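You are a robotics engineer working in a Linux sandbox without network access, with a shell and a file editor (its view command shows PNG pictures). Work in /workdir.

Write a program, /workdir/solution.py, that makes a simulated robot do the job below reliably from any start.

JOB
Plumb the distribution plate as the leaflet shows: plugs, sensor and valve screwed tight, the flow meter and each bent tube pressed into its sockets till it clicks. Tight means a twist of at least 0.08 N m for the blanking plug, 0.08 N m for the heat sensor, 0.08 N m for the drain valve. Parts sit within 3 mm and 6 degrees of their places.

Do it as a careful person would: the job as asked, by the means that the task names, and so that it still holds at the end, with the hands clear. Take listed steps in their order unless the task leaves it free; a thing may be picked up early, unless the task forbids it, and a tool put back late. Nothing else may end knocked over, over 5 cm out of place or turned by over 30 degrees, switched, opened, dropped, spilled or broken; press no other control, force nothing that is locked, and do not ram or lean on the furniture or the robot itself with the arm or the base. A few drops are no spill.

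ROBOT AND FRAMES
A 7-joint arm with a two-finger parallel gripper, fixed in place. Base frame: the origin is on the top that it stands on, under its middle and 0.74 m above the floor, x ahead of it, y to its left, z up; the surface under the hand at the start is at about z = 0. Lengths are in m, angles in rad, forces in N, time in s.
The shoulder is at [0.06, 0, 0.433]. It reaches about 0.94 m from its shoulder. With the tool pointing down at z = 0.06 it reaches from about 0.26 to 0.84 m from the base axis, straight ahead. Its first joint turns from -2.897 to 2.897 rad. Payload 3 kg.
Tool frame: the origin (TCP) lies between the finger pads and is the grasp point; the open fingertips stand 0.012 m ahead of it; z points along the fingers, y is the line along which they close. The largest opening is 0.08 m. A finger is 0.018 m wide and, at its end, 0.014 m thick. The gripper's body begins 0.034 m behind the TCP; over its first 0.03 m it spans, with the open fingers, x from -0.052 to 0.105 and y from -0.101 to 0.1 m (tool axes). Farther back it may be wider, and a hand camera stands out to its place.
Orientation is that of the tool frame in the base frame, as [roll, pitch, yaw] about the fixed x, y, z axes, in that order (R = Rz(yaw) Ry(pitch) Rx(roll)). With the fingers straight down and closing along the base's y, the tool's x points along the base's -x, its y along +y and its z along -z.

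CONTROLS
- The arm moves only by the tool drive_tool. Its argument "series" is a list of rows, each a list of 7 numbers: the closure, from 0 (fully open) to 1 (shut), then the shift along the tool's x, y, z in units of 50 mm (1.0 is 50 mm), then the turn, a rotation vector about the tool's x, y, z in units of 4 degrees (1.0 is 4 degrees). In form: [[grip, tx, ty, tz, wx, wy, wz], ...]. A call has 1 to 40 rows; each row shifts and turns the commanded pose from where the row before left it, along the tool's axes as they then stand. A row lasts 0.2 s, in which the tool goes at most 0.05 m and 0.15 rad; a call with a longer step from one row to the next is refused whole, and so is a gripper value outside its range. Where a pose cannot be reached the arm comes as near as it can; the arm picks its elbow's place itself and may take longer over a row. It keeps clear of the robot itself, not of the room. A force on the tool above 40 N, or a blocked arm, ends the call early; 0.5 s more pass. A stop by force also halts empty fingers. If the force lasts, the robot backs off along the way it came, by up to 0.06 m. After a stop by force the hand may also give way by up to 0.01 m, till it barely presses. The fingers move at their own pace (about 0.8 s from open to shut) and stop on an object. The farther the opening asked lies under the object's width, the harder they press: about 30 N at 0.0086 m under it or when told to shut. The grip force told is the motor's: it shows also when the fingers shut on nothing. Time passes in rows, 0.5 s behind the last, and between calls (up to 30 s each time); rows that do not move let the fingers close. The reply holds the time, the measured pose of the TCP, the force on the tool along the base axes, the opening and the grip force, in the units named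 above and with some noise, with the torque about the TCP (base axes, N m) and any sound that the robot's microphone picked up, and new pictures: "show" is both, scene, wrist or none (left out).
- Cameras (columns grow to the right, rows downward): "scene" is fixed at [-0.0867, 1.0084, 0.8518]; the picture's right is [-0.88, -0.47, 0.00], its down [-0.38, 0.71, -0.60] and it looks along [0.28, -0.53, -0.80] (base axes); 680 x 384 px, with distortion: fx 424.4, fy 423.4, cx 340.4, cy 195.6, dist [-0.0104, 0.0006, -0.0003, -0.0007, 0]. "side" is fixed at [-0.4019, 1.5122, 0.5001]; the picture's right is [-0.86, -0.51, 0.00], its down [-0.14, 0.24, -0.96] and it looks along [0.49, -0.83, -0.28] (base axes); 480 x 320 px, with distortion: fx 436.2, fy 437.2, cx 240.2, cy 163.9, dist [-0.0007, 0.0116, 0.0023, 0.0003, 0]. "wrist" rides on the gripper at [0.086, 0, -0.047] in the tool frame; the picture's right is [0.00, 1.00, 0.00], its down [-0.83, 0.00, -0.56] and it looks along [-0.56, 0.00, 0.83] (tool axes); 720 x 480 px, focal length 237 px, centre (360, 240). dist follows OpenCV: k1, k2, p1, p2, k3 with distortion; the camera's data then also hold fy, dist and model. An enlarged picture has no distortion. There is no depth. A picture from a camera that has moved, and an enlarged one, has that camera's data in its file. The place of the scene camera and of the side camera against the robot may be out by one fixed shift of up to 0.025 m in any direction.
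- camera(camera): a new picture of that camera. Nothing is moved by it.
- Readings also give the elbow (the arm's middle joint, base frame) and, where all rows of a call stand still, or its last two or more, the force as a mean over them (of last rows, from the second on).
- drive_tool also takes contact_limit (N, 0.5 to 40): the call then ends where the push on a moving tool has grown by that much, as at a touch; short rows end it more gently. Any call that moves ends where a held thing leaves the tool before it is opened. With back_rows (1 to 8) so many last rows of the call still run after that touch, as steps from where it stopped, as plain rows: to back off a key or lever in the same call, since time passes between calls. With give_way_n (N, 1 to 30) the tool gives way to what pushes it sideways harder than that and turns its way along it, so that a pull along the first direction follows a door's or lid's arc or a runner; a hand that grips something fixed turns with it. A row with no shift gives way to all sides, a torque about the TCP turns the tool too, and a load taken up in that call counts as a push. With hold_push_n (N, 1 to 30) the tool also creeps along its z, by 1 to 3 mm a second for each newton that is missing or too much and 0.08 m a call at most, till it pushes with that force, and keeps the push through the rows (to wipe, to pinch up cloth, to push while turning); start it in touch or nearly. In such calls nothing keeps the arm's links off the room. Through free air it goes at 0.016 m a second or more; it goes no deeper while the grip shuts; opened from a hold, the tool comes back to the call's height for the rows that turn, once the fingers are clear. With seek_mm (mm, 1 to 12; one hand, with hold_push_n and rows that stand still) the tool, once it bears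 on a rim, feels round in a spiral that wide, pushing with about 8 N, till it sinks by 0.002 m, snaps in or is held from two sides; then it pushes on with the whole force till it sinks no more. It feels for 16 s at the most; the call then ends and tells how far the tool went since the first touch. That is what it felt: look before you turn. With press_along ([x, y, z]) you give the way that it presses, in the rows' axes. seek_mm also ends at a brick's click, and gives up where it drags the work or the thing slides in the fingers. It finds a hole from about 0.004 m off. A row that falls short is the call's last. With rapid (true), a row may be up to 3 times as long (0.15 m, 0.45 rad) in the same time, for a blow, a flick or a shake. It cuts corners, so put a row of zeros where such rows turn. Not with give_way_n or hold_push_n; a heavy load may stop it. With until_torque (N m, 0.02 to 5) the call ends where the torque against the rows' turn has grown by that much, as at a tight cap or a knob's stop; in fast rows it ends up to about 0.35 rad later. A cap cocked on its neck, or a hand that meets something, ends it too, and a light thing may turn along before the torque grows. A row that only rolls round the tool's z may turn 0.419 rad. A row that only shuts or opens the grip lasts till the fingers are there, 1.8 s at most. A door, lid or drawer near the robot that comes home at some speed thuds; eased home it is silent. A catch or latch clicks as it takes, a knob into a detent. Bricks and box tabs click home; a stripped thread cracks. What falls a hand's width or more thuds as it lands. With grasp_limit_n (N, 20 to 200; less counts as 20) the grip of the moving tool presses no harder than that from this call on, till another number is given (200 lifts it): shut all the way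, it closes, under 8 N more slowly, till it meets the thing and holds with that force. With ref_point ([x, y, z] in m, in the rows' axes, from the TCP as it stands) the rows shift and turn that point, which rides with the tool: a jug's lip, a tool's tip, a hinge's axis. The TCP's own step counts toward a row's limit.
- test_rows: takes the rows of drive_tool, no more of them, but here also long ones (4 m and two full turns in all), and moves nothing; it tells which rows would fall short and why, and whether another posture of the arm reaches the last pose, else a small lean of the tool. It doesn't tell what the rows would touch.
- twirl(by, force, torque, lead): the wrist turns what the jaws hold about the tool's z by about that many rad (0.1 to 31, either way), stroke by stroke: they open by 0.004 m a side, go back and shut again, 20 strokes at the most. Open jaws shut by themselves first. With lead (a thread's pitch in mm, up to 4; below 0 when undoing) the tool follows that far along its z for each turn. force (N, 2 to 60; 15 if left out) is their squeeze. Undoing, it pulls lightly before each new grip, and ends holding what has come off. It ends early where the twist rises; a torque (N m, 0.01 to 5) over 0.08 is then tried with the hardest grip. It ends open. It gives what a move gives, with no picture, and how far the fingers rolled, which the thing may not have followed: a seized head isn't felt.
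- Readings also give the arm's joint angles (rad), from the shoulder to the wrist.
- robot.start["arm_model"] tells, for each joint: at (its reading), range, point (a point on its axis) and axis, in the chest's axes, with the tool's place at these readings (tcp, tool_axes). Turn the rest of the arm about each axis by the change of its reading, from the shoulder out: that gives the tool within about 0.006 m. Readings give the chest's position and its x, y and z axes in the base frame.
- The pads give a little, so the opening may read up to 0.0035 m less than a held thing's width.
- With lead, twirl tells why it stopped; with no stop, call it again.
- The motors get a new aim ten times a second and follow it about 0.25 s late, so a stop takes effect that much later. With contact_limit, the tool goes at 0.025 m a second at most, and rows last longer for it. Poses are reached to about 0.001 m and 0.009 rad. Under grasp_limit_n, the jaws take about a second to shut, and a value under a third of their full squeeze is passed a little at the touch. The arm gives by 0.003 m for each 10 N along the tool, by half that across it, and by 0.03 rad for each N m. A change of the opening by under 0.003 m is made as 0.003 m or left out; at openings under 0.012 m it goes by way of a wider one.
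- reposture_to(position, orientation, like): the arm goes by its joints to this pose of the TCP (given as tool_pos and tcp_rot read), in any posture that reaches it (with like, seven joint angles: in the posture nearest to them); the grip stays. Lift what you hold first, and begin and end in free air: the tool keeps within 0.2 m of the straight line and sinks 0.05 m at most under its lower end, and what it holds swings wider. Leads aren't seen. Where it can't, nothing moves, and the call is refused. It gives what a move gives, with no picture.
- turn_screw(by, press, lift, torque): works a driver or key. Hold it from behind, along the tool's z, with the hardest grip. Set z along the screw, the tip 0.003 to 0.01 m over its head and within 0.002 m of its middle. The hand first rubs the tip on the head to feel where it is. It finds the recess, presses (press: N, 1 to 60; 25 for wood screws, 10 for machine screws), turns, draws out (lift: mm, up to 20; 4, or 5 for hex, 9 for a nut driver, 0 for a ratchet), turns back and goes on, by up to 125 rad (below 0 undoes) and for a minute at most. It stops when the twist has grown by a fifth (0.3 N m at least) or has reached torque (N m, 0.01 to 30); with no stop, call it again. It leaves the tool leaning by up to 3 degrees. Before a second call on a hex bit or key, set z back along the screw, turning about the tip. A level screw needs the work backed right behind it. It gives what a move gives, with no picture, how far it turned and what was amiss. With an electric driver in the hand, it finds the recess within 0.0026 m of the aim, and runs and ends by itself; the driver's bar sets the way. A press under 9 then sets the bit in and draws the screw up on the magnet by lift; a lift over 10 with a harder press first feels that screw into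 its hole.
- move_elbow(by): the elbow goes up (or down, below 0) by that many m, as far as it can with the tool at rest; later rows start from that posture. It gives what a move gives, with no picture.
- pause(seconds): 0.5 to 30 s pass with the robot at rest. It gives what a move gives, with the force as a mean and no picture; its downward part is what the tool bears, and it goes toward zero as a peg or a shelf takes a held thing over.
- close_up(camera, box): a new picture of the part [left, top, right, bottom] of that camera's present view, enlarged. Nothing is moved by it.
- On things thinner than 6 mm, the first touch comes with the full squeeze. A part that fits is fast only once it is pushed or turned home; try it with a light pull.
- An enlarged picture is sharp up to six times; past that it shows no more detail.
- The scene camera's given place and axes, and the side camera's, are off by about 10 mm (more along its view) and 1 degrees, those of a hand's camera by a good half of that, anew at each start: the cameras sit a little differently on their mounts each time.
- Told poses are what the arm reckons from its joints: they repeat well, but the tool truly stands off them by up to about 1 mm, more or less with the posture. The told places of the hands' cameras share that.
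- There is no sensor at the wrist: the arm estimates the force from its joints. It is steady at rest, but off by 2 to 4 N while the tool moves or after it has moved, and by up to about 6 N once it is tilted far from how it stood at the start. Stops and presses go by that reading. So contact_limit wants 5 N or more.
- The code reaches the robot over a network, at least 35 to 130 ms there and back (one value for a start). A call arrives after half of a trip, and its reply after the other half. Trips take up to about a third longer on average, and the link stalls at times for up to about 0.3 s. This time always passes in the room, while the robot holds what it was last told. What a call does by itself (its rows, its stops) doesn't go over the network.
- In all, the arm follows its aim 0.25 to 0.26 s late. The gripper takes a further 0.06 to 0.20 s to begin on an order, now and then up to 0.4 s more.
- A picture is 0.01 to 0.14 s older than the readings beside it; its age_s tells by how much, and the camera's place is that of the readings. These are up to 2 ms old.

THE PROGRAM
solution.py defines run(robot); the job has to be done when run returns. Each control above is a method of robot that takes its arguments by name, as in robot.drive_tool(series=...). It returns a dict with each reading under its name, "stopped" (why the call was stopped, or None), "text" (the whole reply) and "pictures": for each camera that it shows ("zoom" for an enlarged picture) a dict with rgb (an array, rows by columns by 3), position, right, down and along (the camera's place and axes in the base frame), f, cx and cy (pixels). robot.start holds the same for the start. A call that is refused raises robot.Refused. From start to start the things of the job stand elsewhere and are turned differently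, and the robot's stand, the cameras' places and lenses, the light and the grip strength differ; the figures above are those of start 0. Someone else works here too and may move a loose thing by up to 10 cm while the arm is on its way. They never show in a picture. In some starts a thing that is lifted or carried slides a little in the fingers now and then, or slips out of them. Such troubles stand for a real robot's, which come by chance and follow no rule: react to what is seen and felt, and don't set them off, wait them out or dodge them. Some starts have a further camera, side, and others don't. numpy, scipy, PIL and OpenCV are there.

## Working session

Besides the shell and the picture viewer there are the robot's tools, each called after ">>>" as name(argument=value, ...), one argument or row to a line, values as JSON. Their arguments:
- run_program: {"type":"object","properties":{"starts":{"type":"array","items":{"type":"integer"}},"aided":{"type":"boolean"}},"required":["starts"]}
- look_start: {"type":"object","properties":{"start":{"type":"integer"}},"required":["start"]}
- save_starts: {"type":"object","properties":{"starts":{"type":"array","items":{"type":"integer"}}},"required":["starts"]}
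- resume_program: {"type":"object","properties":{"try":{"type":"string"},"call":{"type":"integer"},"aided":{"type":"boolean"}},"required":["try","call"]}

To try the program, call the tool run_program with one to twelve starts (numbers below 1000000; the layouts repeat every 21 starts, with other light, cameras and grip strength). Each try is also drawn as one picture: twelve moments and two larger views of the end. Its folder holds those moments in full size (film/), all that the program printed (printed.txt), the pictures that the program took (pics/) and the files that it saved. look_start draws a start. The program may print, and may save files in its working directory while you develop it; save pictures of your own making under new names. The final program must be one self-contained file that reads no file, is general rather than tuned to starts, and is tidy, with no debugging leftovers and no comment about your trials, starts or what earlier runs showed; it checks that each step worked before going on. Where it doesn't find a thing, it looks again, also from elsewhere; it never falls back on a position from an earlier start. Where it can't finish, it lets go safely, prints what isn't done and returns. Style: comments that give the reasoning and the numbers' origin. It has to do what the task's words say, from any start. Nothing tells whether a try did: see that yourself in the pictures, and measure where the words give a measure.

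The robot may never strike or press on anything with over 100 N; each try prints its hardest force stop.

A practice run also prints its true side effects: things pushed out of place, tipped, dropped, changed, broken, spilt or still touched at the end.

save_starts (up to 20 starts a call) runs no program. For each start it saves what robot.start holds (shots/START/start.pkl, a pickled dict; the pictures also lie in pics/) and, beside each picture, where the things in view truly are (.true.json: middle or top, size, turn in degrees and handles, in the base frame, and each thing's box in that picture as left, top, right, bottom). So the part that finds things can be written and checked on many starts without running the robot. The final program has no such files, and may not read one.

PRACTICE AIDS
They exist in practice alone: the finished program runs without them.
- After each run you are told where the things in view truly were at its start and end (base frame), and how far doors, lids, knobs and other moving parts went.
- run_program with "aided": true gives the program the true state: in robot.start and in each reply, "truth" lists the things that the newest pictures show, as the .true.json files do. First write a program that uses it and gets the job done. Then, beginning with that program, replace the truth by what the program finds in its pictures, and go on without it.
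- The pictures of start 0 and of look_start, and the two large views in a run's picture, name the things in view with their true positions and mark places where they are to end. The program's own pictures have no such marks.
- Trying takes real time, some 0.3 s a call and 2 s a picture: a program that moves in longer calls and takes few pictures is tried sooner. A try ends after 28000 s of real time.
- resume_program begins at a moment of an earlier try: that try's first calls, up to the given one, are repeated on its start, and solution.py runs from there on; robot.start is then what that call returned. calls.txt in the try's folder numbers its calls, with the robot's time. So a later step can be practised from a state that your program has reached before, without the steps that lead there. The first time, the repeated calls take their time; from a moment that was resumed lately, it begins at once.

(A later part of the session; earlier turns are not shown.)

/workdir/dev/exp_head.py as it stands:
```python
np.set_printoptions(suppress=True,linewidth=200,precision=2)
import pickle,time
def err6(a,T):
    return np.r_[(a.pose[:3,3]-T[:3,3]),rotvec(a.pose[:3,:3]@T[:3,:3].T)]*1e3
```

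```bash
cd /workdir; ls -la . src dev | head -120; wc -l src/*.py; cat build.sh
```

```text
.:
total 116
drwxr-xr-x  8 agent agent  4096 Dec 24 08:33 .
drwxr-xr-x 22 root  root   4096 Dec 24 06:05 ..
-rw-r--r--  1 agent agent  1561 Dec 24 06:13 base_dev.py
-rwxr-xr-x  1 agent agent   296 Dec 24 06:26 build.sh
drwxr-xr-x  2 agent agent  4096 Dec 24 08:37 dev
-rw-r--r--  1 agent agent   758 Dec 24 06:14 mont.py
drwxr-xr-x  2 agent agent  4096 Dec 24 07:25 pics
drwxr-xr-x 47 agent agent  4096 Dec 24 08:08 runs
drwxr-xr-x 42 agent agent  4096 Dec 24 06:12 shots
-rw-r--r--  1 agent agent 67150 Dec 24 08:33 solution.py
drwxr-xr-x  2 agent agent  4096 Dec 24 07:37 src
drwxr-xr-x  3 agent agent  4096 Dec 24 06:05 start0
-rw-r--r--  1 agent agent   672 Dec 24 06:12 tab.py

dev:
total 138572
drwxr-xr-x 2 agent agent      4096 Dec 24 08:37 .
drwxr-xr-x 8 agent agent      4096 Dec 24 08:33 ..
-rw-r--r-- 1 agent agent       297 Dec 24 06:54 c1.py
-rw-r--r-- 1 agent agent      1154 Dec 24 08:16 c2.py
-rw-r--r-- 1 agent agent   1731229 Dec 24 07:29 cache0.pkl
-rw-r--r-- 1 agent agent   1890453 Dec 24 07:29 cache10.pkl
-rw-r--r-- 1 agent agent   1868873 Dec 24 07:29 cache11.pkl
-rw-r--r-- 1 agent agent   1800077 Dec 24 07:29 cache12.pkl
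-rw-r--r-- 1 agent agent   1858057 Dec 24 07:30 cache15.pkl
-rw-r--r-- 1 agent agent   1874385 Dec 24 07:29 cache5.pkl
-rw-r--r-- 1 agent agent   1633521 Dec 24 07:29 cache6.pkl
-rw-r--r-- 1 agent agent   1735337 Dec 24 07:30 cache8.pkl
-rw-r--r-- 1 agent agent    102894 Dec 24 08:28 close_e,plug.pkl
-rw-r--r-- 1 agent agent     71244 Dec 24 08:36 close_meter,or.pkl
-rw-r--r-- 1 agent agent     47281 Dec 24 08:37 close_meter,se.pkl
-rw-r--r-- 1 agent agent      2206 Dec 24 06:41 common.py
-rw-r--r-- 1 agent agent      1532 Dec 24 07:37 d1.py
-rw-r--r-- 1 agent agent       789 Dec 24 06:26 e1.py
-rw-r--r-- 1 agent agent      2977 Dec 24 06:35 e2.py
-rw-r--r-- 1 agent agent      1291 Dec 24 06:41 e3.py
-rw-r--r-- 1 agent agent      1593 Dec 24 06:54 e4.py
-rw-r--r-- 1 agent agent      2205 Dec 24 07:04 e5.py
-rw-r--r-- 1 agent agent       173 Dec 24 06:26 exp_head.py
-rw-r--r-- 1 agent agent       351 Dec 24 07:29 f0.py
-rw-r--r-- 1 agent agent       916 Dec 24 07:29 f1.py
-rw-r--r-- 1 agent agent       693 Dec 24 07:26 f2.py
-rw-r--r-- 1 agent agent      1141 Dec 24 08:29 f3.py
-rw-r--r-- 1 agent agent      1660 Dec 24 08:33 f4.py
-rw-r--r-- 1 agent agent       775 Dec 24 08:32 f5.py
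-rw-r--r-- 1 agent agent      3509 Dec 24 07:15 g1.py
-rw-r--r-- 1 agent agent      2241 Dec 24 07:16 g2.py
-rw-r--r-- 1 agent agent      1582 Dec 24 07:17 g3.py
-rw-r--r-- 1 agent agent      1720 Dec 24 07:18 g4.py
-rw-r--r-- 1 agent agent       377 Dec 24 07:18 g5.py
-rw-r--r-- 1 agent agent       917 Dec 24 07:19 g6.py
-rw-r--r-- 1 agent agent       532 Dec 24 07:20 g7.py
-rw-r--r-- 1 agent agent      1189 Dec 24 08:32 g8.py
-rw-r--r-- 1 agent agent       467 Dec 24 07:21 k1.py
-rw-r--r-- 1 agent agent      1006 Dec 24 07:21 k2.py
-rw-r--r-- 1 agent agent       985 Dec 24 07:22 l1.py
-rw-r--r-- 1 agent agent     67150 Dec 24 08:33 lib.py
-rw-r--r-- 1 agent agent       553 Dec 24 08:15 m1.py
-rw-r--r-- 1 agent agent      1238 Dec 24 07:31 o1
-rw-r--r-- 1 agent agent      1308 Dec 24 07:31 o2
-rw-r--r-- 1 agent agent 126819177 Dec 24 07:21 old.pkl
-rw-r--r-- 1 agent agent      4105 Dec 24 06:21 p1.py
-rw-r--r-- 1 agent agent       223 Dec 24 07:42 r1.py
-rw-r--r-- 1 agent agent       244 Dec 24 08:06 sub.py
-rw-r--r-- 1 agent agent      5180 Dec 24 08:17 surv21.pkl
-rw-r--r-- 1 agent agent      5180 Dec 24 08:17 surv22.pkl
-rw-r--r-- 1 agent agent      5180 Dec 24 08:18 surv23.pkl
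-rw-r--r-- 1 agent agent      5624 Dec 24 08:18 surv24.pkl
-rw-r--r-- 1 agent agent      5181 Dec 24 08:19 surv25.pkl
-rw-r--r-- 1 agent agent      6287 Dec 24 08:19 surv26.pkl
-rw-r--r-- 1 agent agent      4958 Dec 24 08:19 surv27.pkl
-rw-r--r-- 1 agent agent      4959 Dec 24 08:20 surv28.pkl
-rw-r--r-- 1 agent agent      6067 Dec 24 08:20 surv29.pkl
-rw-r--r-- 1 agent agent      5179 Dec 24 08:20 surv30.pkl
-rw-r--r-- 1 agent agent      4959 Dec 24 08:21 surv31.pkl
-rw-r--r-- 1 agent agent      5401 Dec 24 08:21 surv32.pkl
-rw-r--r-- 1 agent agent      5844 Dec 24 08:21 surv33.pkl
-rw-r--r-- 1 agent agent      5401 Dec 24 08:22 surv35.pkl
-rw-r--r-- 1 agent agent      5624 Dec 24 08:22 surv36.pkl
-rw-r--r-- 1 agent agent      6066 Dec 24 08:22 surv37.pkl
-rw-r--r-- 1 agent agent      5624 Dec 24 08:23 surv38.pkl
-rw-r--r-- 1 agent agent      5622 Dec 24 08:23 surv39.pkl
-rw-r--r-- 1 agent agent      5402 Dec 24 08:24 surv40.pkl
-rw-r--r-- 1 agent agent      5844 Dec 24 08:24 surv41.pkl
-rw-r--r-- 1 agent agent      1603 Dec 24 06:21 t1.py
-rw-r--r-- 1 agent agent      1988 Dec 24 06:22 t2.py
-rw-r--r-- 1 agent agent      1420 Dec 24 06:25 t3.py
-rw-r--r-- 1 agent agent       388 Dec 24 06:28 t4.py
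-rw-r--r-- 1 agent agent       174 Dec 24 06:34 t5.py
-rw-r--r-- 1 agent agent       823 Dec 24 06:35 t6.py
-rw-r--r-- 1 agent agent      3208 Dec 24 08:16 util.py
-rw-r--r-- 1 agent agent       343 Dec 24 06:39 v1.py
-rw-r--r-- 1 agent agent       182 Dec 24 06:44 v2.py
-rw-r--r-- 1 agent agent       258 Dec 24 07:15 v3.py
-rw-r--r-- 1 agent agent       919 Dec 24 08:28 v4.py
-rw-r--r-- 1 agent agent       682 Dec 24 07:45 w1.py
-rw-r--r-- 1 agent agent       637 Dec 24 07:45 w2.py
-rw-r--r-- 1 agent agent       505 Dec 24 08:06 w3.py
-rw-r--r-- 1 agent agent       276 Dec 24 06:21 x0.pkl

src:
total 92
drwxr-xr-x 2 agent agent  4096 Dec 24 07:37 .
drwxr-xr-x 8 agent agent  4096 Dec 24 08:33 ..
-rw-r--r-- 1 agent agent  2299 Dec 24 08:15 10_base.py
-rw-r--r-- 1 agent agent  1036 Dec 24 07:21 15_plan.py
-rw-r--r-- 1 agent agent  6154 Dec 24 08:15 20_arm.py
-rw-r--r-- 1 agent agent 12075 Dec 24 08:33 30_view.py
-rw-r--r-- 1 agent agent  7386 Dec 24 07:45 35_shape.py
-rw-r--r-- 1 agent agent  3929 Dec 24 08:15 38_track.py
-rw-r--r-- 1 agent agent  5794 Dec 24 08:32 40_parts.py
-rw-r--r-- 1 agent agent  3839 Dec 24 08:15 45_world.py
-rw-r--r-- 1 agent agent 13678 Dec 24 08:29 50_find.py
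-rw-r--r-- 1 agent agent  4115 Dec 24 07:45 55_motion.py
-rw-r--r-- 1 agent agent  6845 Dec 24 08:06 60_sight.py
   92 src/10_base.py
   20 src/15_plan.py
  132 src/20_arm.py
  253 src/30_view.py
  157 src/35_shape.py
   65 src/38_track.py
  101 src/40_parts.py
   77 src/45_world.py
  242 src/50_find.py
   91 src/55_motion.py
  116 src/60_sight.py
 1346 total
#!/bin/bash
# build.sh [dev file]: concatenates the sources, optionally with a development tail
cd /workdir
if [ -n "$1" ]; then cat src/*.py dev/exp_head.py "$@" > solution.py; else cat src/*.py > solution.py; fi
cat src/*.py > dev/lib.py
python3 -m py_compile solution.py && rm -rf __pycache__
```

```bash
cd /workdir; cat src/00* src/10_base.py src/15_plan.py src/20_arm.py 2>/dev/null
```

```text
from functools import cached_property

import cv2
import numpy as np
from scipy.ndimage import maximum_filter
from scipy.optimize import least_squares
from scipy.spatial.transform import Rotation

# ------------------------------------------------------------------------------------------------
# Frames. A pose is a 4 x 4 matrix; lengths are in m, angles in rad.
# ------------------------------------------------------------------------------------------------

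X, Y, Z = np.eye(3)
DEG = np.pi / 180


def frame(R=np.eye(3), p=(0, 0, 0)):
    T = np.eye(4)
    T[:3, :3], T[:3, 3] = R, p
    return T


def inv(T):
    return frame(T[:3, :3].T, -T[:3, :3].T @ T[:3, 3])


def put(T, points):
    return np.asarray(points) @ T[:3, :3].T + T[:3, 3]


def carry(poses, points):
    """The points under each of many poses."""
    return np.asarray(points) @ poses[:, :3, :3].transpose(0, 2, 1) + poses[:, None, :3, 3]


def rot(vector):
    return cv2.Rodrigues(np.asarray(vector, float))[0]


def rotvec(R):
    return Rotation.from_matrix(R).as_rotvec()


def nudge(step):
    """The pose made of a shift and a rotation vector."""
    return frame(rot(step[3:6]), step[:3])


def shifted(T, by):
    return frame(T[:3, :3], T[:3, 3] + by)


def unit(v):
    return v / np.maximum(np.linalg.norm(v, axis=-1, keepdims=True), 1e-12)


def length(v):
    return np.sqrt(np.einsum('...i,...i', v, v))


def wrap(angle):
    return (angle + np.pi) % (2 * np.pi) - np.pi


def swing(a, b):
    """The smallest rotation that takes direction a to direction b."""
    axis = np.cross(a, b)
    return rot(unit(axis) * np.arctan2(length(axis), a @ b))


def lean(T, axis=2):
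    """How far one of the pose's axes is from pointing straight up."""
    return np.arccos(np.clip(T[2, axis], -1, 1))


def apart(A, B):
    """Distance and angle between two poses."""
    return length(A[:3, 3] - B[:3, 3]), length(rotvec(A[:3, :3].T @ B[:3, :3]))


def hand_down(heading):
    """Fingers straight down, with the hand's camera looking toward the heading."""
    return rot(Z * heading) @ np.diag([-1.0, 1.0, -1.0])


def batches(rows, size):
    return [rows[i:i + size] for i in range(0, len(rows), size)]


class Trouble(Exception):
    """A step did not go as planned; the caller looks again and tries anew."""


# ------------------------------------------------------------------------------------------------
# The plate. Its frame lies on the table under its middle: x runs along the columns and y along the
# rows of the leaflet's view from above. Sizes were triangulated from pictures of the hand's camera.
# ------------------------------------------------------------------------------------------------

PITCH = 0.05
PLATE_TOP, PORT_TOP, SOCKET_TOP = 0.026, 0.033, 0.041
SOCKET_RADIUS, PORT_RADIUS = 0.011, 0.0103
CHANNEL_HALF_WIDTH = 0.0085
PORTS = [(0, 0), (2, 0), (3, 0), (5, 0), (5, 3)]
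NODES = [(c, r) for c in range(6) for r in range(4) if (c, r) not in [(1, 2), (2, 1), (4, 1)]]
CHANNELS = [((0, 3), (0, 2)), ((1, 3), (2, 3)), ((3, 3), (2, 2)), ((4, 3), (5, 3)), ((5, 3), (5, 2)),
            ((3, 2), (4, 2)), ((0, 1), (0, 0)), ((1, 1), (3, 1)), ((1, 0), (3, 0)), ((4, 0), (5, 0)),
            ((5, 0), (5, 1))]


def node(column_row, z=0.0):
    return np.array([(column_row[0] - 2.5) * PITCH, (column_row[1] - 1.5) * PITCH, z])


# ------------------------------------------------------------------------------------------------
# The arm
# ------------------------------------------------------------------------------------------------

SHOULDER = np.array([0.06, 0.0])
OPEN = 0.08                         # the gripper's largest opening
SPIN_LOW, SPIN_HIGH = -2.07, 3.64   # heading of the hand against the arm's own, from the last joint's range


def polar(T):
    """A hand pose as radius, bearing and height about the shoulder, tilt vector and spin."""
    x, y = T[:2, 3] - SHOULDER
    bearing = np.arctan2(y, x)
    R = rot(-Z * bearing) @ T[:3, :3]
    tilt = swing(-Z, R[:, 2])
    back = -(tilt.T @ R)[:, 0]
    middle = (SPIN_LOW + SPIN_HIGH) / 2
    spin = middle + wrap(np.arctan2(back[1], back[0]) - middle)
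    return np.array([np.hypot(x, y), bearing, T[2, 3], *rotvec(tilt)[:2], spin])


def from_polar(c):
    R = rot(Z * c[1]) @ rot([c[3], c[4], 0]) @ hand_down(c[5])
    return frame(R, [*(SHOULDER + c[0] * np.array([np.cos(c[1]), np.sin(c[1])])), c[2]])


def arc(A, B):
    """Poses from A to B round the shoulder, so that neither the body nor the wrist's stop is crossed."""
    a, b = polar(A), polar(B)
    n = int(max(abs(b[1] - a[1]) / 0.35, abs(b[5] - a[5]) / 0.8, length(b[3:5] - a[3:5]) / 0.5)) + 1
    return [from_polar(a + (b - a) * k / n) for k in range(1, n)] + [B]


class Kinematics:
    """The arm's joints after robot.start['arm_model'], for many poses at once."""

    def __init__(self, start):
        model, chest = start['arm_model'], np.array(start['chest position'])
        self.at, self.axes = np.array(model['at']), unit(np.array(model['axis']))
        self.points = np.array(model['point']) + chest
        self.low, self.high = np.array(model['range']).T
        self.tool = frame(np.array(model['tool_axes']).T, np.array(model['tcp']) + chest)

    def forward(self, q):
        """Tool poses, Jacobians, and the middles of wrist and forearm."""
        R, p = np.tile(np.eye(3), (len(q), 1, 1)), np.zeros((len(q), 3))
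        axes, points = [], []
        for i in range(7):
            axes.append(R @ self.axes[i])
            points.append(R @ self.points[i] + p)
            R = R @ Rotation.from_rotvec(np.outer(q[:, i] - self.at[i], self.axes[i])).as_matrix()
            p = points[-1] - R @ self.points[i]
        T = np.tile(np.eye(4), (len(q), 1, 1))
        T[:, :3, :3], T[:, :3, 3] = R @ self.tool[:3, :3], R @ self.tool[:3, 3] + p
        J = np.stack([np.c_[np.cross(a, T[:, :3, 3] - b), a] for a, b in zip(axes, points)], 2)
        return T, J, np.stack([points[4], 0.7 * points[4] + 0.3 * points[3]], 1)

    def solve(self, poses, like=None):
        """Postures for the poses (elbow up, or like the given one), and their room to the joints' stops.

        The room is below 0 where no posture was found.
        """
        poses = np.asarray(poses)
        q = np.tile([0, 0.3, 0, 2.3, 0, 0.7, 0] if like is None else like, (len(poses), 1)).astype(float)
        if like is None:
            c = np.array([polar(T) for T in poses])
            q[:, 0], q[:, 6] = c[:, 1], -c[:, 5]
        # Joints 3 and 5 are dear, so that the elbow leaves the arm's plane only where it has to.
        ease = np.array([1, 1, 0.15, 1, 0.5, 1, 1])
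        for _ in range(25):
            T, J, _ = self.forward(q)
            turn = Rotation.from_matrix(poses[:, :3, :3] @ T[:, :3, :3].transpose(0, 2, 1)).as_rotvec()
            error = np.c_[poses[:, :3, 3] - T[:, :3, 3], turn]
            WJt = (J * ease).transpose(0, 2, 1)
            step = (WJt @ np.linalg.solve(J @ WJt + 1e-4 * np.eye(6), error[..., None]))[..., 0]
            q = np.clip(q + step * np.minimum(1, 0.4 / (abs(step).max(1, keepdims=True) + 1e-9)), self.low, self.high)
        room = np.minimum(q - self.low, self.high - q).min(1)
        return q, np.where(length(error) < 0.002, room, -1)


class Arm:
    """Turns poses into the robot's rows. Each move starts from the measured pose, so errors do not add up."""

    def __init__(self, robot):
        self.robot = robot
        self.joints = Kinematics(robot.start)
        self.opening = OPEN
        self.note(robot.start)

    def note(self, reply):
        self.reply = reply
        self.pose = frame(Rotation.from_euler('xyz', reply['tcp_rot']).as_matrix(), reply['tool_pos'])
        self.force, self.width = np.array(reply['ft_force']), reply['grip_width']
        self.posture = np.array(reply['joint angles'])
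        return reply

    def rows(self, poses, step=0.045, turn=0.14):
        rows, A = [], self.pose
        for B in poses:
            shift, spin = B[:3, 3] - A[:3, 3], rotvec(A[:3, :3].T @ B[:3, :3])
            n = int(max(length(shift) / step, length(spin) / turn)) + 1
            for k in range(n):
                R = A[:3, :3] @ rot(spin * k / n)
                rows.append([1 - self.opening / OPEN, *(R.T @ shift / n / 0.05), *(spin / n / (4 * DEG))])
            A = B
        return np.array(rows).tolist()

    def follow(self, poses, step=0.045, rest=1, **options):
        """Goes straight from pose to pose. Tells whether the whole way was gone."""
        rows = self.rows(poses, step) + [[1 - self.opening / OPEN] + [0.0] * 6] * rest
        return not any(self.note(self.robot.drive_tool(series=some, **options))['stopped'] for some in batches(rows, 40))

    def reaches(self, poses):
        try:
            return 'fall short' not in self.robot.test_rows(series=self.rows(poses, 0.12, 0.5))['text']
        except self.robot.Refused:
            return False

    def reposture(self, T, posture):
        """Goes to T by the joints. Tells whether it got there."""
        angles = Rotation.from_matrix(T[:3, :3]).as_euler('xyz')
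        try:
            self.note(self.robot.reposture_to(position=T[:3, 3].tolist(), orientation=angles.tolist(),
                                              like=posture.tolist()))
        except self.robot.Refused:
            return False
        return not self.reply['stopped']

    def grip(self, opening):
        self.opening = float(np.clip(opening, 0, OPEN))
        self.follow([self.pose], rest=0)
```

```bash
cd /workdir; cat src/30_view.py src/35_shape.py src/38_track.py
```

```text
# ------------------------------------------------------------------------------------------------
# Pictures, and the plate as a calibration target
# ------------------------------------------------------------------------------------------------

# The hand's camera in the tool frame, as the robot's description gives it.
CAMERA = frame(rot(-Y * 0.5962) @ rot(Z * np.pi / 2), [0.086, 0, -0.0475])
FOCAL, CENTRE, PICTURE = 236.6, np.array([360, 240]), np.array([720, 480])
TONE = np.float32([1.5, 0.004, 0.01])


class Seat:
    """How the hand's camera truly sits, and how the arm's error makes pictures drift with their height."""

    def __init__(self, error=np.zeros(8)):
        self.camera, self.drift = CAMERA @ nudge(error), np.r_[error[6:8], 0]

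    def place(self, hand):
        pose = hand @ self.camera
        return shifted(pose, self.drift * (pose[2, 3] - 0.12))      # the camera works about 0.12 m up


class View:
    """A picture with the pose of its camera and, for the hand's camera, the hand's pose and opening."""

    def __init__(self, picture, pose, hand=None, opening=OPEN):
        self.rgb, self.f = picture['rgb'], picture['f']
        self.size = np.array(self.rgb.shape[1::-1])
        self.centre = np.array([picture['cx'], picture['cy']]) - 0.5
        self.pose, self.hand, self.opening = pose, hand, opening

    @property
    def eye(self):
        return self.pose[:3, 3]

    # What is derived from the picture is kept in bytes, since dozens of views are held at a time.

    @cached_property
    def smooth(self):
        return cv2.GaussianBlur(self.rgb, (0, 0), 1.0)

    @cached_property
    def faint(self):
        """The edge energy that barely counts. Blank table fills much of any picture, so its lower quartile is grain."""
        return np.float32(12 * np.percentile(gradients(self.smooth)[1][::4, ::4], 25) + 4)

    @cached_property
    def edges(self):
        """The edge field about a level of 128, and that level as a third channel, which is 0 outside the picture."""
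        return cv2.convertScaleAbs(cv2.merge([edge_field(self.smooth, self.faint), np.zeros(self.size[::-1], np.float32)]),
                                   alpha=127, beta=128)

    @cached_property
    def soft_edges(self):
        """The edges blurred by 1.2 mm on the table."""
        return cv2.GaussianBlur(self.edges, (0, 0), 0.0012 * self.f / self.eye[2])

    @cached_property
    def tones(self):
        """Hue in degrees, saturation and value, in steps of TONE, after the table is made a grey of value 1."""
        few = self.smooth[::6, ::6].reshape(-1, 3).astype(np.float32)
        pale = few[np.ptp(few, axis=1) <= np.maximum(0.22 * few.max(1), np.percentile(np.ptp(few, axis=1), 10))]
        grey = np.median(pale[pale.sum(1) >= np.median(pale.sum(1))], 0)
        return cv2.convertScaleAbs(cv2.cvtColor(self.smooth / (grey + np.float32(1)), cv2.COLOR_RGB2HSV) / TONE)

    def halved(self):
        """The same view with half as many pixels each way."""
        cx, cy = (self.centre + 0.5) / 2
        picture = {'rgb': cv2.resize(self.rgb, None, fx=0.5, fy=0.5, interpolation=cv2.INTER_AREA), 'f': self.f / 2}
        return View({**picture, 'cx': cx, 'cy': cy}, self.pose, self.hand, self.opening)

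    def pixels(self, points):
        q = (points - self.eye) @ self.pose[:3, :3]
        return q[..., :2] / np.maximum(q[..., 2:], 1e-3) * self.f + self.centre

    def shows(self, uv, margin=0):
        return ((uv >= margin) & (uv <= self.size - 1 - margin)).all(-1)

    def overhead(self, image, T, xs, ys, z=0.0):
        """The image as it falls on the plane z of frame T, sampled at the evenly spaced xs, ys."""
        grid = np.array([[xs[1] - xs[0], 0, xs[0]], [0, ys[1] - ys[0], ys[0]], [0, 0, z], [0, 0, 1]])
        lens = np.array([[self.f, 0, self.centre[0]], [0, self.f, self.centre[1]], [0, 0, 1]])
        return cv2.warpPerspective(image, lens @ (inv(self.pose) @ T @ grid)[:3], (len(xs), len(ys)),
                                   flags=cv2.INTER_LINEAR | cv2.WARP_INVERSE_MAP)


def sample(image, uv, how=cv2.INTER_LINEAR):
    """Samples at an (n, m, 2) array of pixels; 0 outside the image."""
    return cv2.remap(image, uv.astype(np.float32), None, how)


def sample_edges(edges, uv):
    """The edge field at the pixels, and 1 for those within the picture."""
    values = sample(edges, uv) * np.float32(1 / 128)
    return values[..., :2] - values[..., 2:], values[..., 2]


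def gradients(image):
    """The colour gradient as a vector at twice its angle, and its energy."""
    gx, gy = cv2.Scharr(image, cv2.CV_32F, 1, 0, scale=1 / 32), cv2.Scharr(image, cv2.CV_32F, 0, 1, scale=1 / 32)
    xx, yy, xy = (cv2.transform(product, np.ones((1, 3))) for product in (gx * gx, gy * gy, gx * gy))
    return cv2.merge([xx - yy, 2 * xy]), xx + yy


def edge_field(image, faint):
    """Edges as vectors at twice their angle: as long as 1 for any clear edge, and 0 on average in clutter."""
    vectors, energy = gradients(image)
    return vectors / (energy + faint)[..., None]


def channel_stencil(res, yaw):
    """The blue channels of a plate turned by yaw, drawn at res m a pixel."""
    fine, R = res / 4, rot(Z * yaw)
    half = np.ceil(abs(R[:2, :2]) @ [0.15, 0.1] / res).astype(int)
    image = np.zeros(8 * half[::-1] + 4, np.uint8)
    at = {n: tuple(np.round((R @ node(n))[:2] / fine + 4 * half + 1.5).astype(int).tolist()) for n in NODES}
    for a, b in CHANNELS:
        cv2.line(image, at[a], at[b], 255, int(2 * CHANNEL_HALF_WIDTH / fine))
    for n in NODES:
        cv2.circle(image, at[n], int(SOCKET_RADIUS / fine), 0, -1)
    return cv2.resize(image, None, fx=0.25, fy=0.25, interpolation=cv2.INTER_AREA).astype(np.float32), half


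def match_plate(view, around, reach, yaws, res):
    """Correlates the picture with the channels' pattern near a pose. Gives the score and the pose."""
    rgb = view.rgb.astype(np.float32)
    blue = (rgb[..., 2] - rgb[..., 0]) / (rgb.sum(-1) + 60)
    blue = np.clip(blue - cv2.GaussianBlur(blue, (0, 0), view.f * 0.04), -0.05, 0.1)
    axis = np.arange(-reach - 0.19, reach + 0.19, res)
    top = view.overhead(blue, around, axis, axis, PLATE_TOP)
    top += 0.004 * (np.indices(top.shape).sum(0) % 2)      # a faint chequer keeps blank areas from scoring
    best = -1.0, around
    for yaw in yaws:
        stencil, half = channel_stencil(res, yaw)
        _, score, _, at = cv2.minMaxLoc(cv2.matchTemplate(top, stencil, cv2.TM_CCOEFF_NORMED))
        if score > best[0]:
            best = score, around @ frame(rot(Z * yaw), [*axis[at + half], 0])
    return best


def search_plate(view):
    """The plate anywhere within the arm's reach."""
    _, rough = match_plate(view, frame(p=[*SHOULDER, 0]), 0.75, np.arange(0, 360, 5) * DEG, 0.005)
    return match_plate(view, rough, 0.02, np.arange(-4, 5) * DEG, 0.002)


def channel_borders():
    """Points on the long sides of the blue channels, with their outward normals."""
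    points, normals = [], []
    for a, b in CHANNELS:
        a, b = node(a, PLATE_TOP), node(b, PLATE_TOP)
        along = unit(b - a)
        for s in np.arange(0.002, length(b - a), 0.003):
            for normal in np.cross(Z, along), np.cross(along, Z):
                points.append(a + s * along + CHANNEL_HALF_WIDTH * normal)
                normals.append(normal)
    return np.array(points), np.array(normals)


def measure_channels(view, plate, reach):
    """Finds the channels' borders within reach pixels: model points, pixels and pixel normals."""
    points, normals = channel_borders()
    sight = put(inv(plate), view.eye) - points
    nodes = np.array([node(n)[:2] for n in NODES])
    keep = np.ones(len(points), bool)
    for height in np.linspace(0, SOCKET_TOP - PLATE_TOP, 5):        # not behind a socket
        passing = (points + sight * height / sight[:, 2:])[:, None, :2]
        keep &= length(passing - nodes).min(1) > SOCKET_RADIUS + 0.0025
    uv = view.pixels(put(plate, points))
    keep &= view.shows(uv, reach + 4)
    points, normals, uv = points[keep], normals[keep], uv[keep]
    if len(points) == 0:
        return points, uv, uv
    along = unit(view.pixels(put(plate, points + 1e-3 * np.cross(normals, Z))) - uv)
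    across = along[:, ::-1] * [1, -1]
    across *= np.sign(((view.pixels(put(plate, points + 1e-3 * normals)) - uv) * across).sum(1))[:, None]
    image = view.rgb[..., 2] - np.float32(0.4) * view.rgb[..., 0]
    s = np.arange(-reach - 1, reach + 1.1, 0.5)
    line = uv[:, None] + across[:, None] * s[:, None]
    profile = np.mean([sample(image, line + k * along[:, None]) for k in (-1.5, -0.5, 0.5, 1.5)], 0)
    offset, height = peaks(profile[:, :-2] - profile[:, 2:], s[1:-1])
    good = height > 4
    return points[good], (uv + across * offset[:, None])[good], across[good]


def peaks(curves, s):
    """Place (by a parabola through the top) and height of each row's maximum; 0 high at a row's end."""
    i = curves[:, 1:-1].argmax(1) + 1
    a, b, c = (curves[np.arange(len(i)), i + k] for k in (-1, 0, 1))
    offset = 0.5 * (a - c) / np.minimum(a - 2 * b + c, -1e-6)
    return s[i] + np.clip(offset, -1, 1) * (s[1] - s[0]), np.where((b >= a) & (b >= c), b, 0)


def misfit(view, plate, marks):
    points, uv, across = marks
    return ((view.pixels(put(plate, points)) - uv) * across).sum(1)


def track_plate(view, plate, reaches, sigma):
    """Fits the plate's pose in one picture; sigma holds its six coordinates near the given pose."""
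    step, marks = np.zeros(6), None
    for reach in reaches:
        marks = measure_channels(view, plate @ nudge(step), reach)
        if len(marks[0]) < 20:
            return plate, None
        fit = least_squares(lambda s: np.r_[misfit(view, plate @ nudge(s), marks), s / sigma], step,
                            loss='cauchy', f_scale=reach / 5, x_scale=1e-3)
        step = fit.x
    good = abs(fit.fun[:-6]) < 0.8
    return plate @ nudge(step), [m[good] for m in marks] if good.mean() > 0.5 else None


def adjust(seen, plate, start):
    """The camera's seat and the plate's pose that explain the marks of all pictures best."""
    # The seat is off by some mm and half a degree; the plate is level on the table at z = 0.
    sigma = np.array([0.005, 0.005, 0.01, 0.009, 0.009, 0.009, 0.005, 0.005, 1, 1, 0.0004, 0.001, 0.001, 1])

    def residuals(x):
        parts, seat = [x / sigma], Seat(x)
        for view, marks in seen:
            view.pose = seat.place(view.hand)
            # A picture's marks share the arm's error of about 0.4 pixels, so they count as six readings.
            parts.append(misfit(view, plate @ nudge(x[8:]), marks) / 0.4 * np.sqrt(6 / max(len(marks[0]), 100)))
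        return np.concatenate(parts)

    return least_squares(residuals, start, x_scale=1e-3).x


def calibrate(views, plate):
    """Solves for the camera's true seat on the hand and the plate's pose together."""
    loose, tight = np.array([0.02] * 3 + [0.03] * 3), np.array([0.001] * 3 + [0.003] * 3)
    seen = []
    for view in views:
        score, guess = match_plate(view, plate, 0.03, np.arange(-3, 4) * DEG, 0.002)
        _, marks = track_plate(view, guess, (5, 3, 2), loose)
        if score > 0.35 and marks is not None and len(marks[0]) > 100:
            seen.append((view, marks))
    if len(seen) < 3:
        raise Trouble('the plate shows in too few pictures')
    x = adjust(seen, plate, np.zeros(14))
    seen = []
    for view in views:                  # with the first estimate, glimpses of the plate count too
        view.pose = Seat(x).place(view.hand)
        _, marks = track_plate(view, plate @ nudge(x[8:]), (6, 3, 2), tight)
        if marks is not None and len(marks[0]) > 30:
            seen.append((view, marks))
    x = adjust(seen, plate, x)
    seat, plate = Seat(x), plate @ nudge(x[8:])
    for view in views:
        view.pose = seat.place(view.hand)
    if len(seen) < 5 or np.median([np.median(abs(misfit(view, plate, marks))) for view, marks in seen]) > 0.8:
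        raise Trouble('the pictures of the plate disagree')
    return seat, plate

# ------------------------------------------------------------------------------------------------
# Shapes: boxes and rods that tell distances and hide things, and the lines that show in a picture
# ------------------------------------------------------------------------------------------------


def box(low, high, T=np.eye(4)):
    low, high = np.array(low, float), np.array(high, float)
    return T @ frame(p=(low + high) / 2), abs(high - low) / 2, False


def rod(a, b, radius):
    a, b = np.array(a, float), np.array(b, float)
    along = unit(b - a)
    return frame(swing(Z, along if along[2] >= 0 else -along), (a + b) / 2), [radius, radius, length(b - a) / 2], True


def spaced(a, b, gap):
    """The middles of equal steps from a to b, none longer than gap."""
    a, b = np.asarray(a, float), np.asarray(b, float)
    n = max(1, int(np.ceil(np.linalg.norm(b - a) / gap)))
    return a + np.multiply.outer((np.arange(n) + 0.5) / n, b - a)


class Shape:
    """A union of boxes and rods."""

    def __init__(self, pieces):
        self.frames, self.half, self.round = (np.array(column) for column in zip(*pieces))
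        back = np.array([inv(T) for T in self.frames])
        self.turn, self.offset = back[:, :3, :3].reshape(-1, 3).T, back[:, :3, 3]
        reach = np.einsum('kij,kj->ki', abs(self.frames[:, :3, :3]), self.half)
        self.low, self.high = (self.frames[:, :3, 3] - reach).min(0), (self.frames[:, :3, 3] + reach).max(0)

    def local(self, points):
        return (points @ self.turn).reshape(len(points), -1, 3) + self.offset

    def distance(self, points):
        """Signed distance of each point from the surface."""
        q = abs(self.local(points))
        q[:, self.round, 0] = np.hypot(q[:, self.round, 0], q[:, self.round, 1])
        q -= self.half
        q[:, self.round, 1] = -1
        return (length(np.maximum(q, 0)) + np.minimum(q.max(2), 0)).min(1)

    def hides(self, points, eye, slack=0.0004):
        """Whether the line from each point to the eye runs through the shape, deeper than slack."""
        origin = self.local(points)
        way = self.local(eye[None]) - origin + 1e-12
        half = self.half - slack
        ends = (np.array([-half, half])[:, None] - origin) / way
        enter, leave = ends.min(0).max(2), ends.max(0).min(2)
        a, b = (way[..., :2] ** 2).sum(2), (way * origin)[..., :2].sum(2)
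        root = np.sqrt(np.maximum(b * b - a * ((origin[..., :2] ** 2).sum(2) - half[:, 0] ** 2), 0))
        enter = np.where(self.round, np.maximum(enter, (-b - root) / a), enter)
        leave = np.where(self.round, np.minimum(leave, (-b + root) / a), leave)
        return (np.maximum(enter, 0) < np.minimum(leave, 1)).any(1)

    def skin(self, gap):
        """Points all over the surface, at most gap apart."""
        points = []
        for T, half, is_round in zip(self.frames, self.half, self.round):
            grid = np.stack(np.meshgrid(*[np.linspace(-1, 1, int(2 * h / gap) + 2) for h in half]), -1).reshape(-1, 3)
            grid = grid[abs(grid).max(1) == 1]
            if is_round:
                grid[:, :2] = unit(grid[:, :2]) * abs(grid[:, :2]).max(1, keepdims=True)
            points.append(put(T, grid * half))
        points = np.concatenate(points)
        return points[self.distance(points) > -0.0005]


# A line of an outline is a row of point, tangent and radius. With a radius it stands for one side
# of a round bar, which the eye sees at a place that depends on where it is.
LINE_GAP = 0.002


def lines(points, tangents, radius=0.0):
    tangents = np.broadcast_to(tangents, points.shape)
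    return np.concatenate([np.c_[points, tangents, np.full(len(points), r)] for r in sorted({radius, -radius})])


def straight(a, b, radius=0.0):
    return lines(spaced(a, b, LINE_GAP), unit(np.subtract(b, a)), radius)


def circle(centre, radius):
    angle = spaced(0, 2 * np.pi, LINE_GAP / radius)
    out = np.c_[np.cos(angle), np.sin(angle), 0 * angle]
    return lines(centre + radius * out, np.cross(Z, out))


def box_edges(low, high, radius=0.0):
    corners = np.stack(np.meshgrid(*zip(np.add(low, radius), np.subtract(high, radius))), -1).reshape(-1, 3)
    return np.concatenate([straight(a, b, radius) for a in corners for b in corners
                           if (a != b).sum() == 1 and (b >= a).all()])


class Model:
    """A shape with its outline."""

    def __init__(self, pieces, outline=(np.zeros((0, 7)),)):
        self.shape, self.outline = Shape(pieces), np.concatenate(outline)

    def contour(self, eye):
        """The outline's points and tangents that show from the eye, and how long each looks."""
        points, tangents, radius = self.outline[:, :3], self.outline[:, 3:6], self.outline[:, 6:]
        side = np.cross(tangents, eye - points)
        sine = np.clip(radius / (length(side)[:, None] + 1e-9), -1, 1)
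        points = points + radius * (unit(side) * np.sqrt(1 - sine ** 2) + np.cross(unit(side), tangents) * sine)
        seen = ~self.shape.hides(points, eye)
        return points[seen], tangents[seen], (length(side) / length(eye - points))[seen]


def balanced(weight, normals):
    """Weights that let many parallel lines count for less, since any long edge matches them all."""
    return weight / np.sqrt(np.exp(((normals @ normals.T) ** 2 - 1) / 0.15) @ weight + 3)


def turned(profile, at=np.zeros(3)):
    """Pieces and outline of a lathe part, from rows of radius, lower and upper height."""
    pieces, outline = [], []
    for radius, low, high in profile:
        low, high = at + Z * low, at + Z * high
        pieces.append(rod(low, high, radius))
        outline += [straight(low, high, radius), circle(low, radius), circle(high, radius)]
    return pieces, outline


def bent(corners, radius, bend):
    """Pieces and outline of a tube along right-angled corners, which are rounded with the bend's radius."""
    path = [corners[0]]
    for before, corner, after in zip(corners, corners[1:], corners[2:]):
        u, v = unit(corner - before), unit(after - corner)
        path += [corner + bend * (v - u + u * np.sin(a) - v * np.cos(a)) for a in np.linspace(0, np.pi / 2, 6)]
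    path.append(corners[-1])
    spans = list(zip(path, path[1:]))
    return ([rod(a, b, radius) for a, b in spans],
            [straight(a, b, radius) for a, b in spans] + [circle(path[0], radius), circle(path[-1], radius)])


def fingers(opening):
    """The two fingers in the tool frame: the tip as described, the slanting root as it shows in pictures."""
    pieces = []
    for side in 1, -1:
        T = frame(rot(Z * np.pi * (side < 0)), Y * side * opening / 2)
        pieces += [box([-0.009, 0, -0.007], [0.009, 0.014, 0.012], T),
                   box([-0.0105, -0.006, -0.021], [0.0105, 0.006, 0], T @ frame(rot(X * 0.5), [0, 0.011, -0.005])),
                   box([-0.0105, 0.012, -0.034], [0.0105, 0.027, -0.021], T)]
    return pieces


# The hand's body, the box on its back, the camera with its bracket, and the wrist.
PALM = [box([-0.02, -0.102, -0.11], [0.02, 0.102, -0.034]), box([-0.032, -0.08, -0.11], [0.032, 0.08, -0.06]),
        box([-0.053, -0.016, -0.09], [-0.02, 0.016, -0.043]),
        box([-0.014, -0.014, -0.027], [0.014, 0.014, -0.001], CAMERA),
        box([0.02, -0.014, -0.1], [0.1, 0.014, -0.065]), rod([0, 0, -0.11], [0, 0, -0.16], 0.046),
        rod([0, 0, -0.16], [0, 0, -0.3], 0.058)]

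# ------------------------------------------------------------------------------------------------
# Fitting a model's outline to the edges in pictures
# ------------------------------------------------------------------------------------------------


def doubled(normals):
    x, y = normals[..., 0], normals[..., 1]
    return np.stack([x * x - y * y, 2 * x * y], -1) / (x * x + y * y + 1e-12)[..., None]


def edge_curves(model, T, view, hidden, offsets):
    """Samples the edge strength across the model's outline, at offsets in m.

    Gives the curves, their weights, and how a step of the pose and a shift of the picture move each.
    """
    points, tangents, weight = model.contour(put(inv(T), view.eye))
    uv = view.pixels(put(T, points))
    seen = view.shows(uv, 6) & (put(inv(view.pose) @ T, points)[:, 2] > 0.02)
    seen[seen] = ~hidden(put(T, points[seen]), view)
    points, tangents, weight, uv = points[seen], tangents[seen], weight[seen], uv[seen]
    if len(points) == 0:
        return np.zeros((0, len(offsets))), weight, np.zeros((0, 8))
    across = unit(np.cross(tangents, put(inv(T), view.eye) - points))
    along = view.pixels(put(T, points + 0.0005 * tangents)) - uv
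    normal = unit(along[:, ::-1] * [1, -1])
    scale = ((view.pixels(put(T, points + 0.001 * across)) - uv) * normal).sum(1) / 0.001
    line = uv[:, None] + (normal * scale[:, None])[:, None] * offsets[:, None]
    field = np.mean([sample_edges(view.edges, line + k * along[:, None])[0] for k in (-1.2, -0.4, 0.4, 1.2)], 0)
    slopes = np.c_[across, np.cross(points, across), across @ T[:3, :3].T @ view.pose[:3, :2]]
    return (field * doubled(normal)[:, None]).sum(2), weight, slopes


def fit_outline(model, T, views, hidden, sigma, reach=0.002, wobble=0.0005):
    """Moves the pose till the outline lies on edges, starting with those within about reach.

    sigma tells how well the pose's six coordinates are known. The arm's error lets each picture but
    the last one shift by about wobble. Gives the pose and, for each view, the edge strength summed
    along the outline and the most that this sum could be.
    """
    start, shifts = T, np.zeros((len(views), 2))
    stiffness = 1 / np.r_[sigma, np.repeat([wobble] * (len(views) - 1) + [1e-6], 2)] ** 2
    for width in np.geomspace(reach, 0.00035, 5):
        offsets = np.linspace(-1, 1, 61) * (3 * width + 2 * wobble)
        parts = [edge_curves(model, T, view, hidden, offsets) for view in views]
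        curves, weight, slopes = (np.concatenate(column) for column in zip(*parts))
        owner = np.repeat(np.arange(len(views)), [len(part[1]) for part in parts])
        J = np.zeros((len(owner), 3 + len(views), 2))
        J[:, :3], J[np.arange(len(owner)), 3 + owner] = slopes[:, :6].reshape(-1, 3, 2), slopes[:, 6:]
        J = J.reshape(len(owner), len(stiffness))
        change = inv(start) @ T
        moved = np.r_[change[:3, 3], rotvec(change[:3, :3]), 0 * shifts.ravel()]
        step = np.r_[np.zeros(6), shifts.ravel()]
        for _ in range(12):
            near = np.maximum(curves, 0) ** 2 * np.exp(-0.5 * ((offsets - (J @ step)[:, None]) / width) ** 2)
            mass = near.sum(1) * (offsets[1] - offsets[0])
            target = near @ offsets / (near.sum(1) + 1e-9)
            # Neighbouring lines share their errors, so ten of them count as one reading.
            w = weight * mass / (mass + 0.0003) / (10 * width ** 2)
            step = np.linalg.solve(J.T @ (J * w[:, None]) + np.diag(stiffness), J.T @ (w * target) - stiffness * moved)
        T, shifts = T @ nudge(step[:6]), step[6:].reshape(-1, 2)
    near = np.exp(-0.5 * ((offsets - (J @ step)[:, None]) / 0.0003) ** 2) + 1e-9
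    strength = (curves * near).sum(1) / near.sum(1)
    weight = np.concatenate([balanced(part[1], part[2][:, :3]) for part in parts])
    return T, np.bincount(owner, strength * weight, len(views)), np.bincount(owner, weight, len(views))
```

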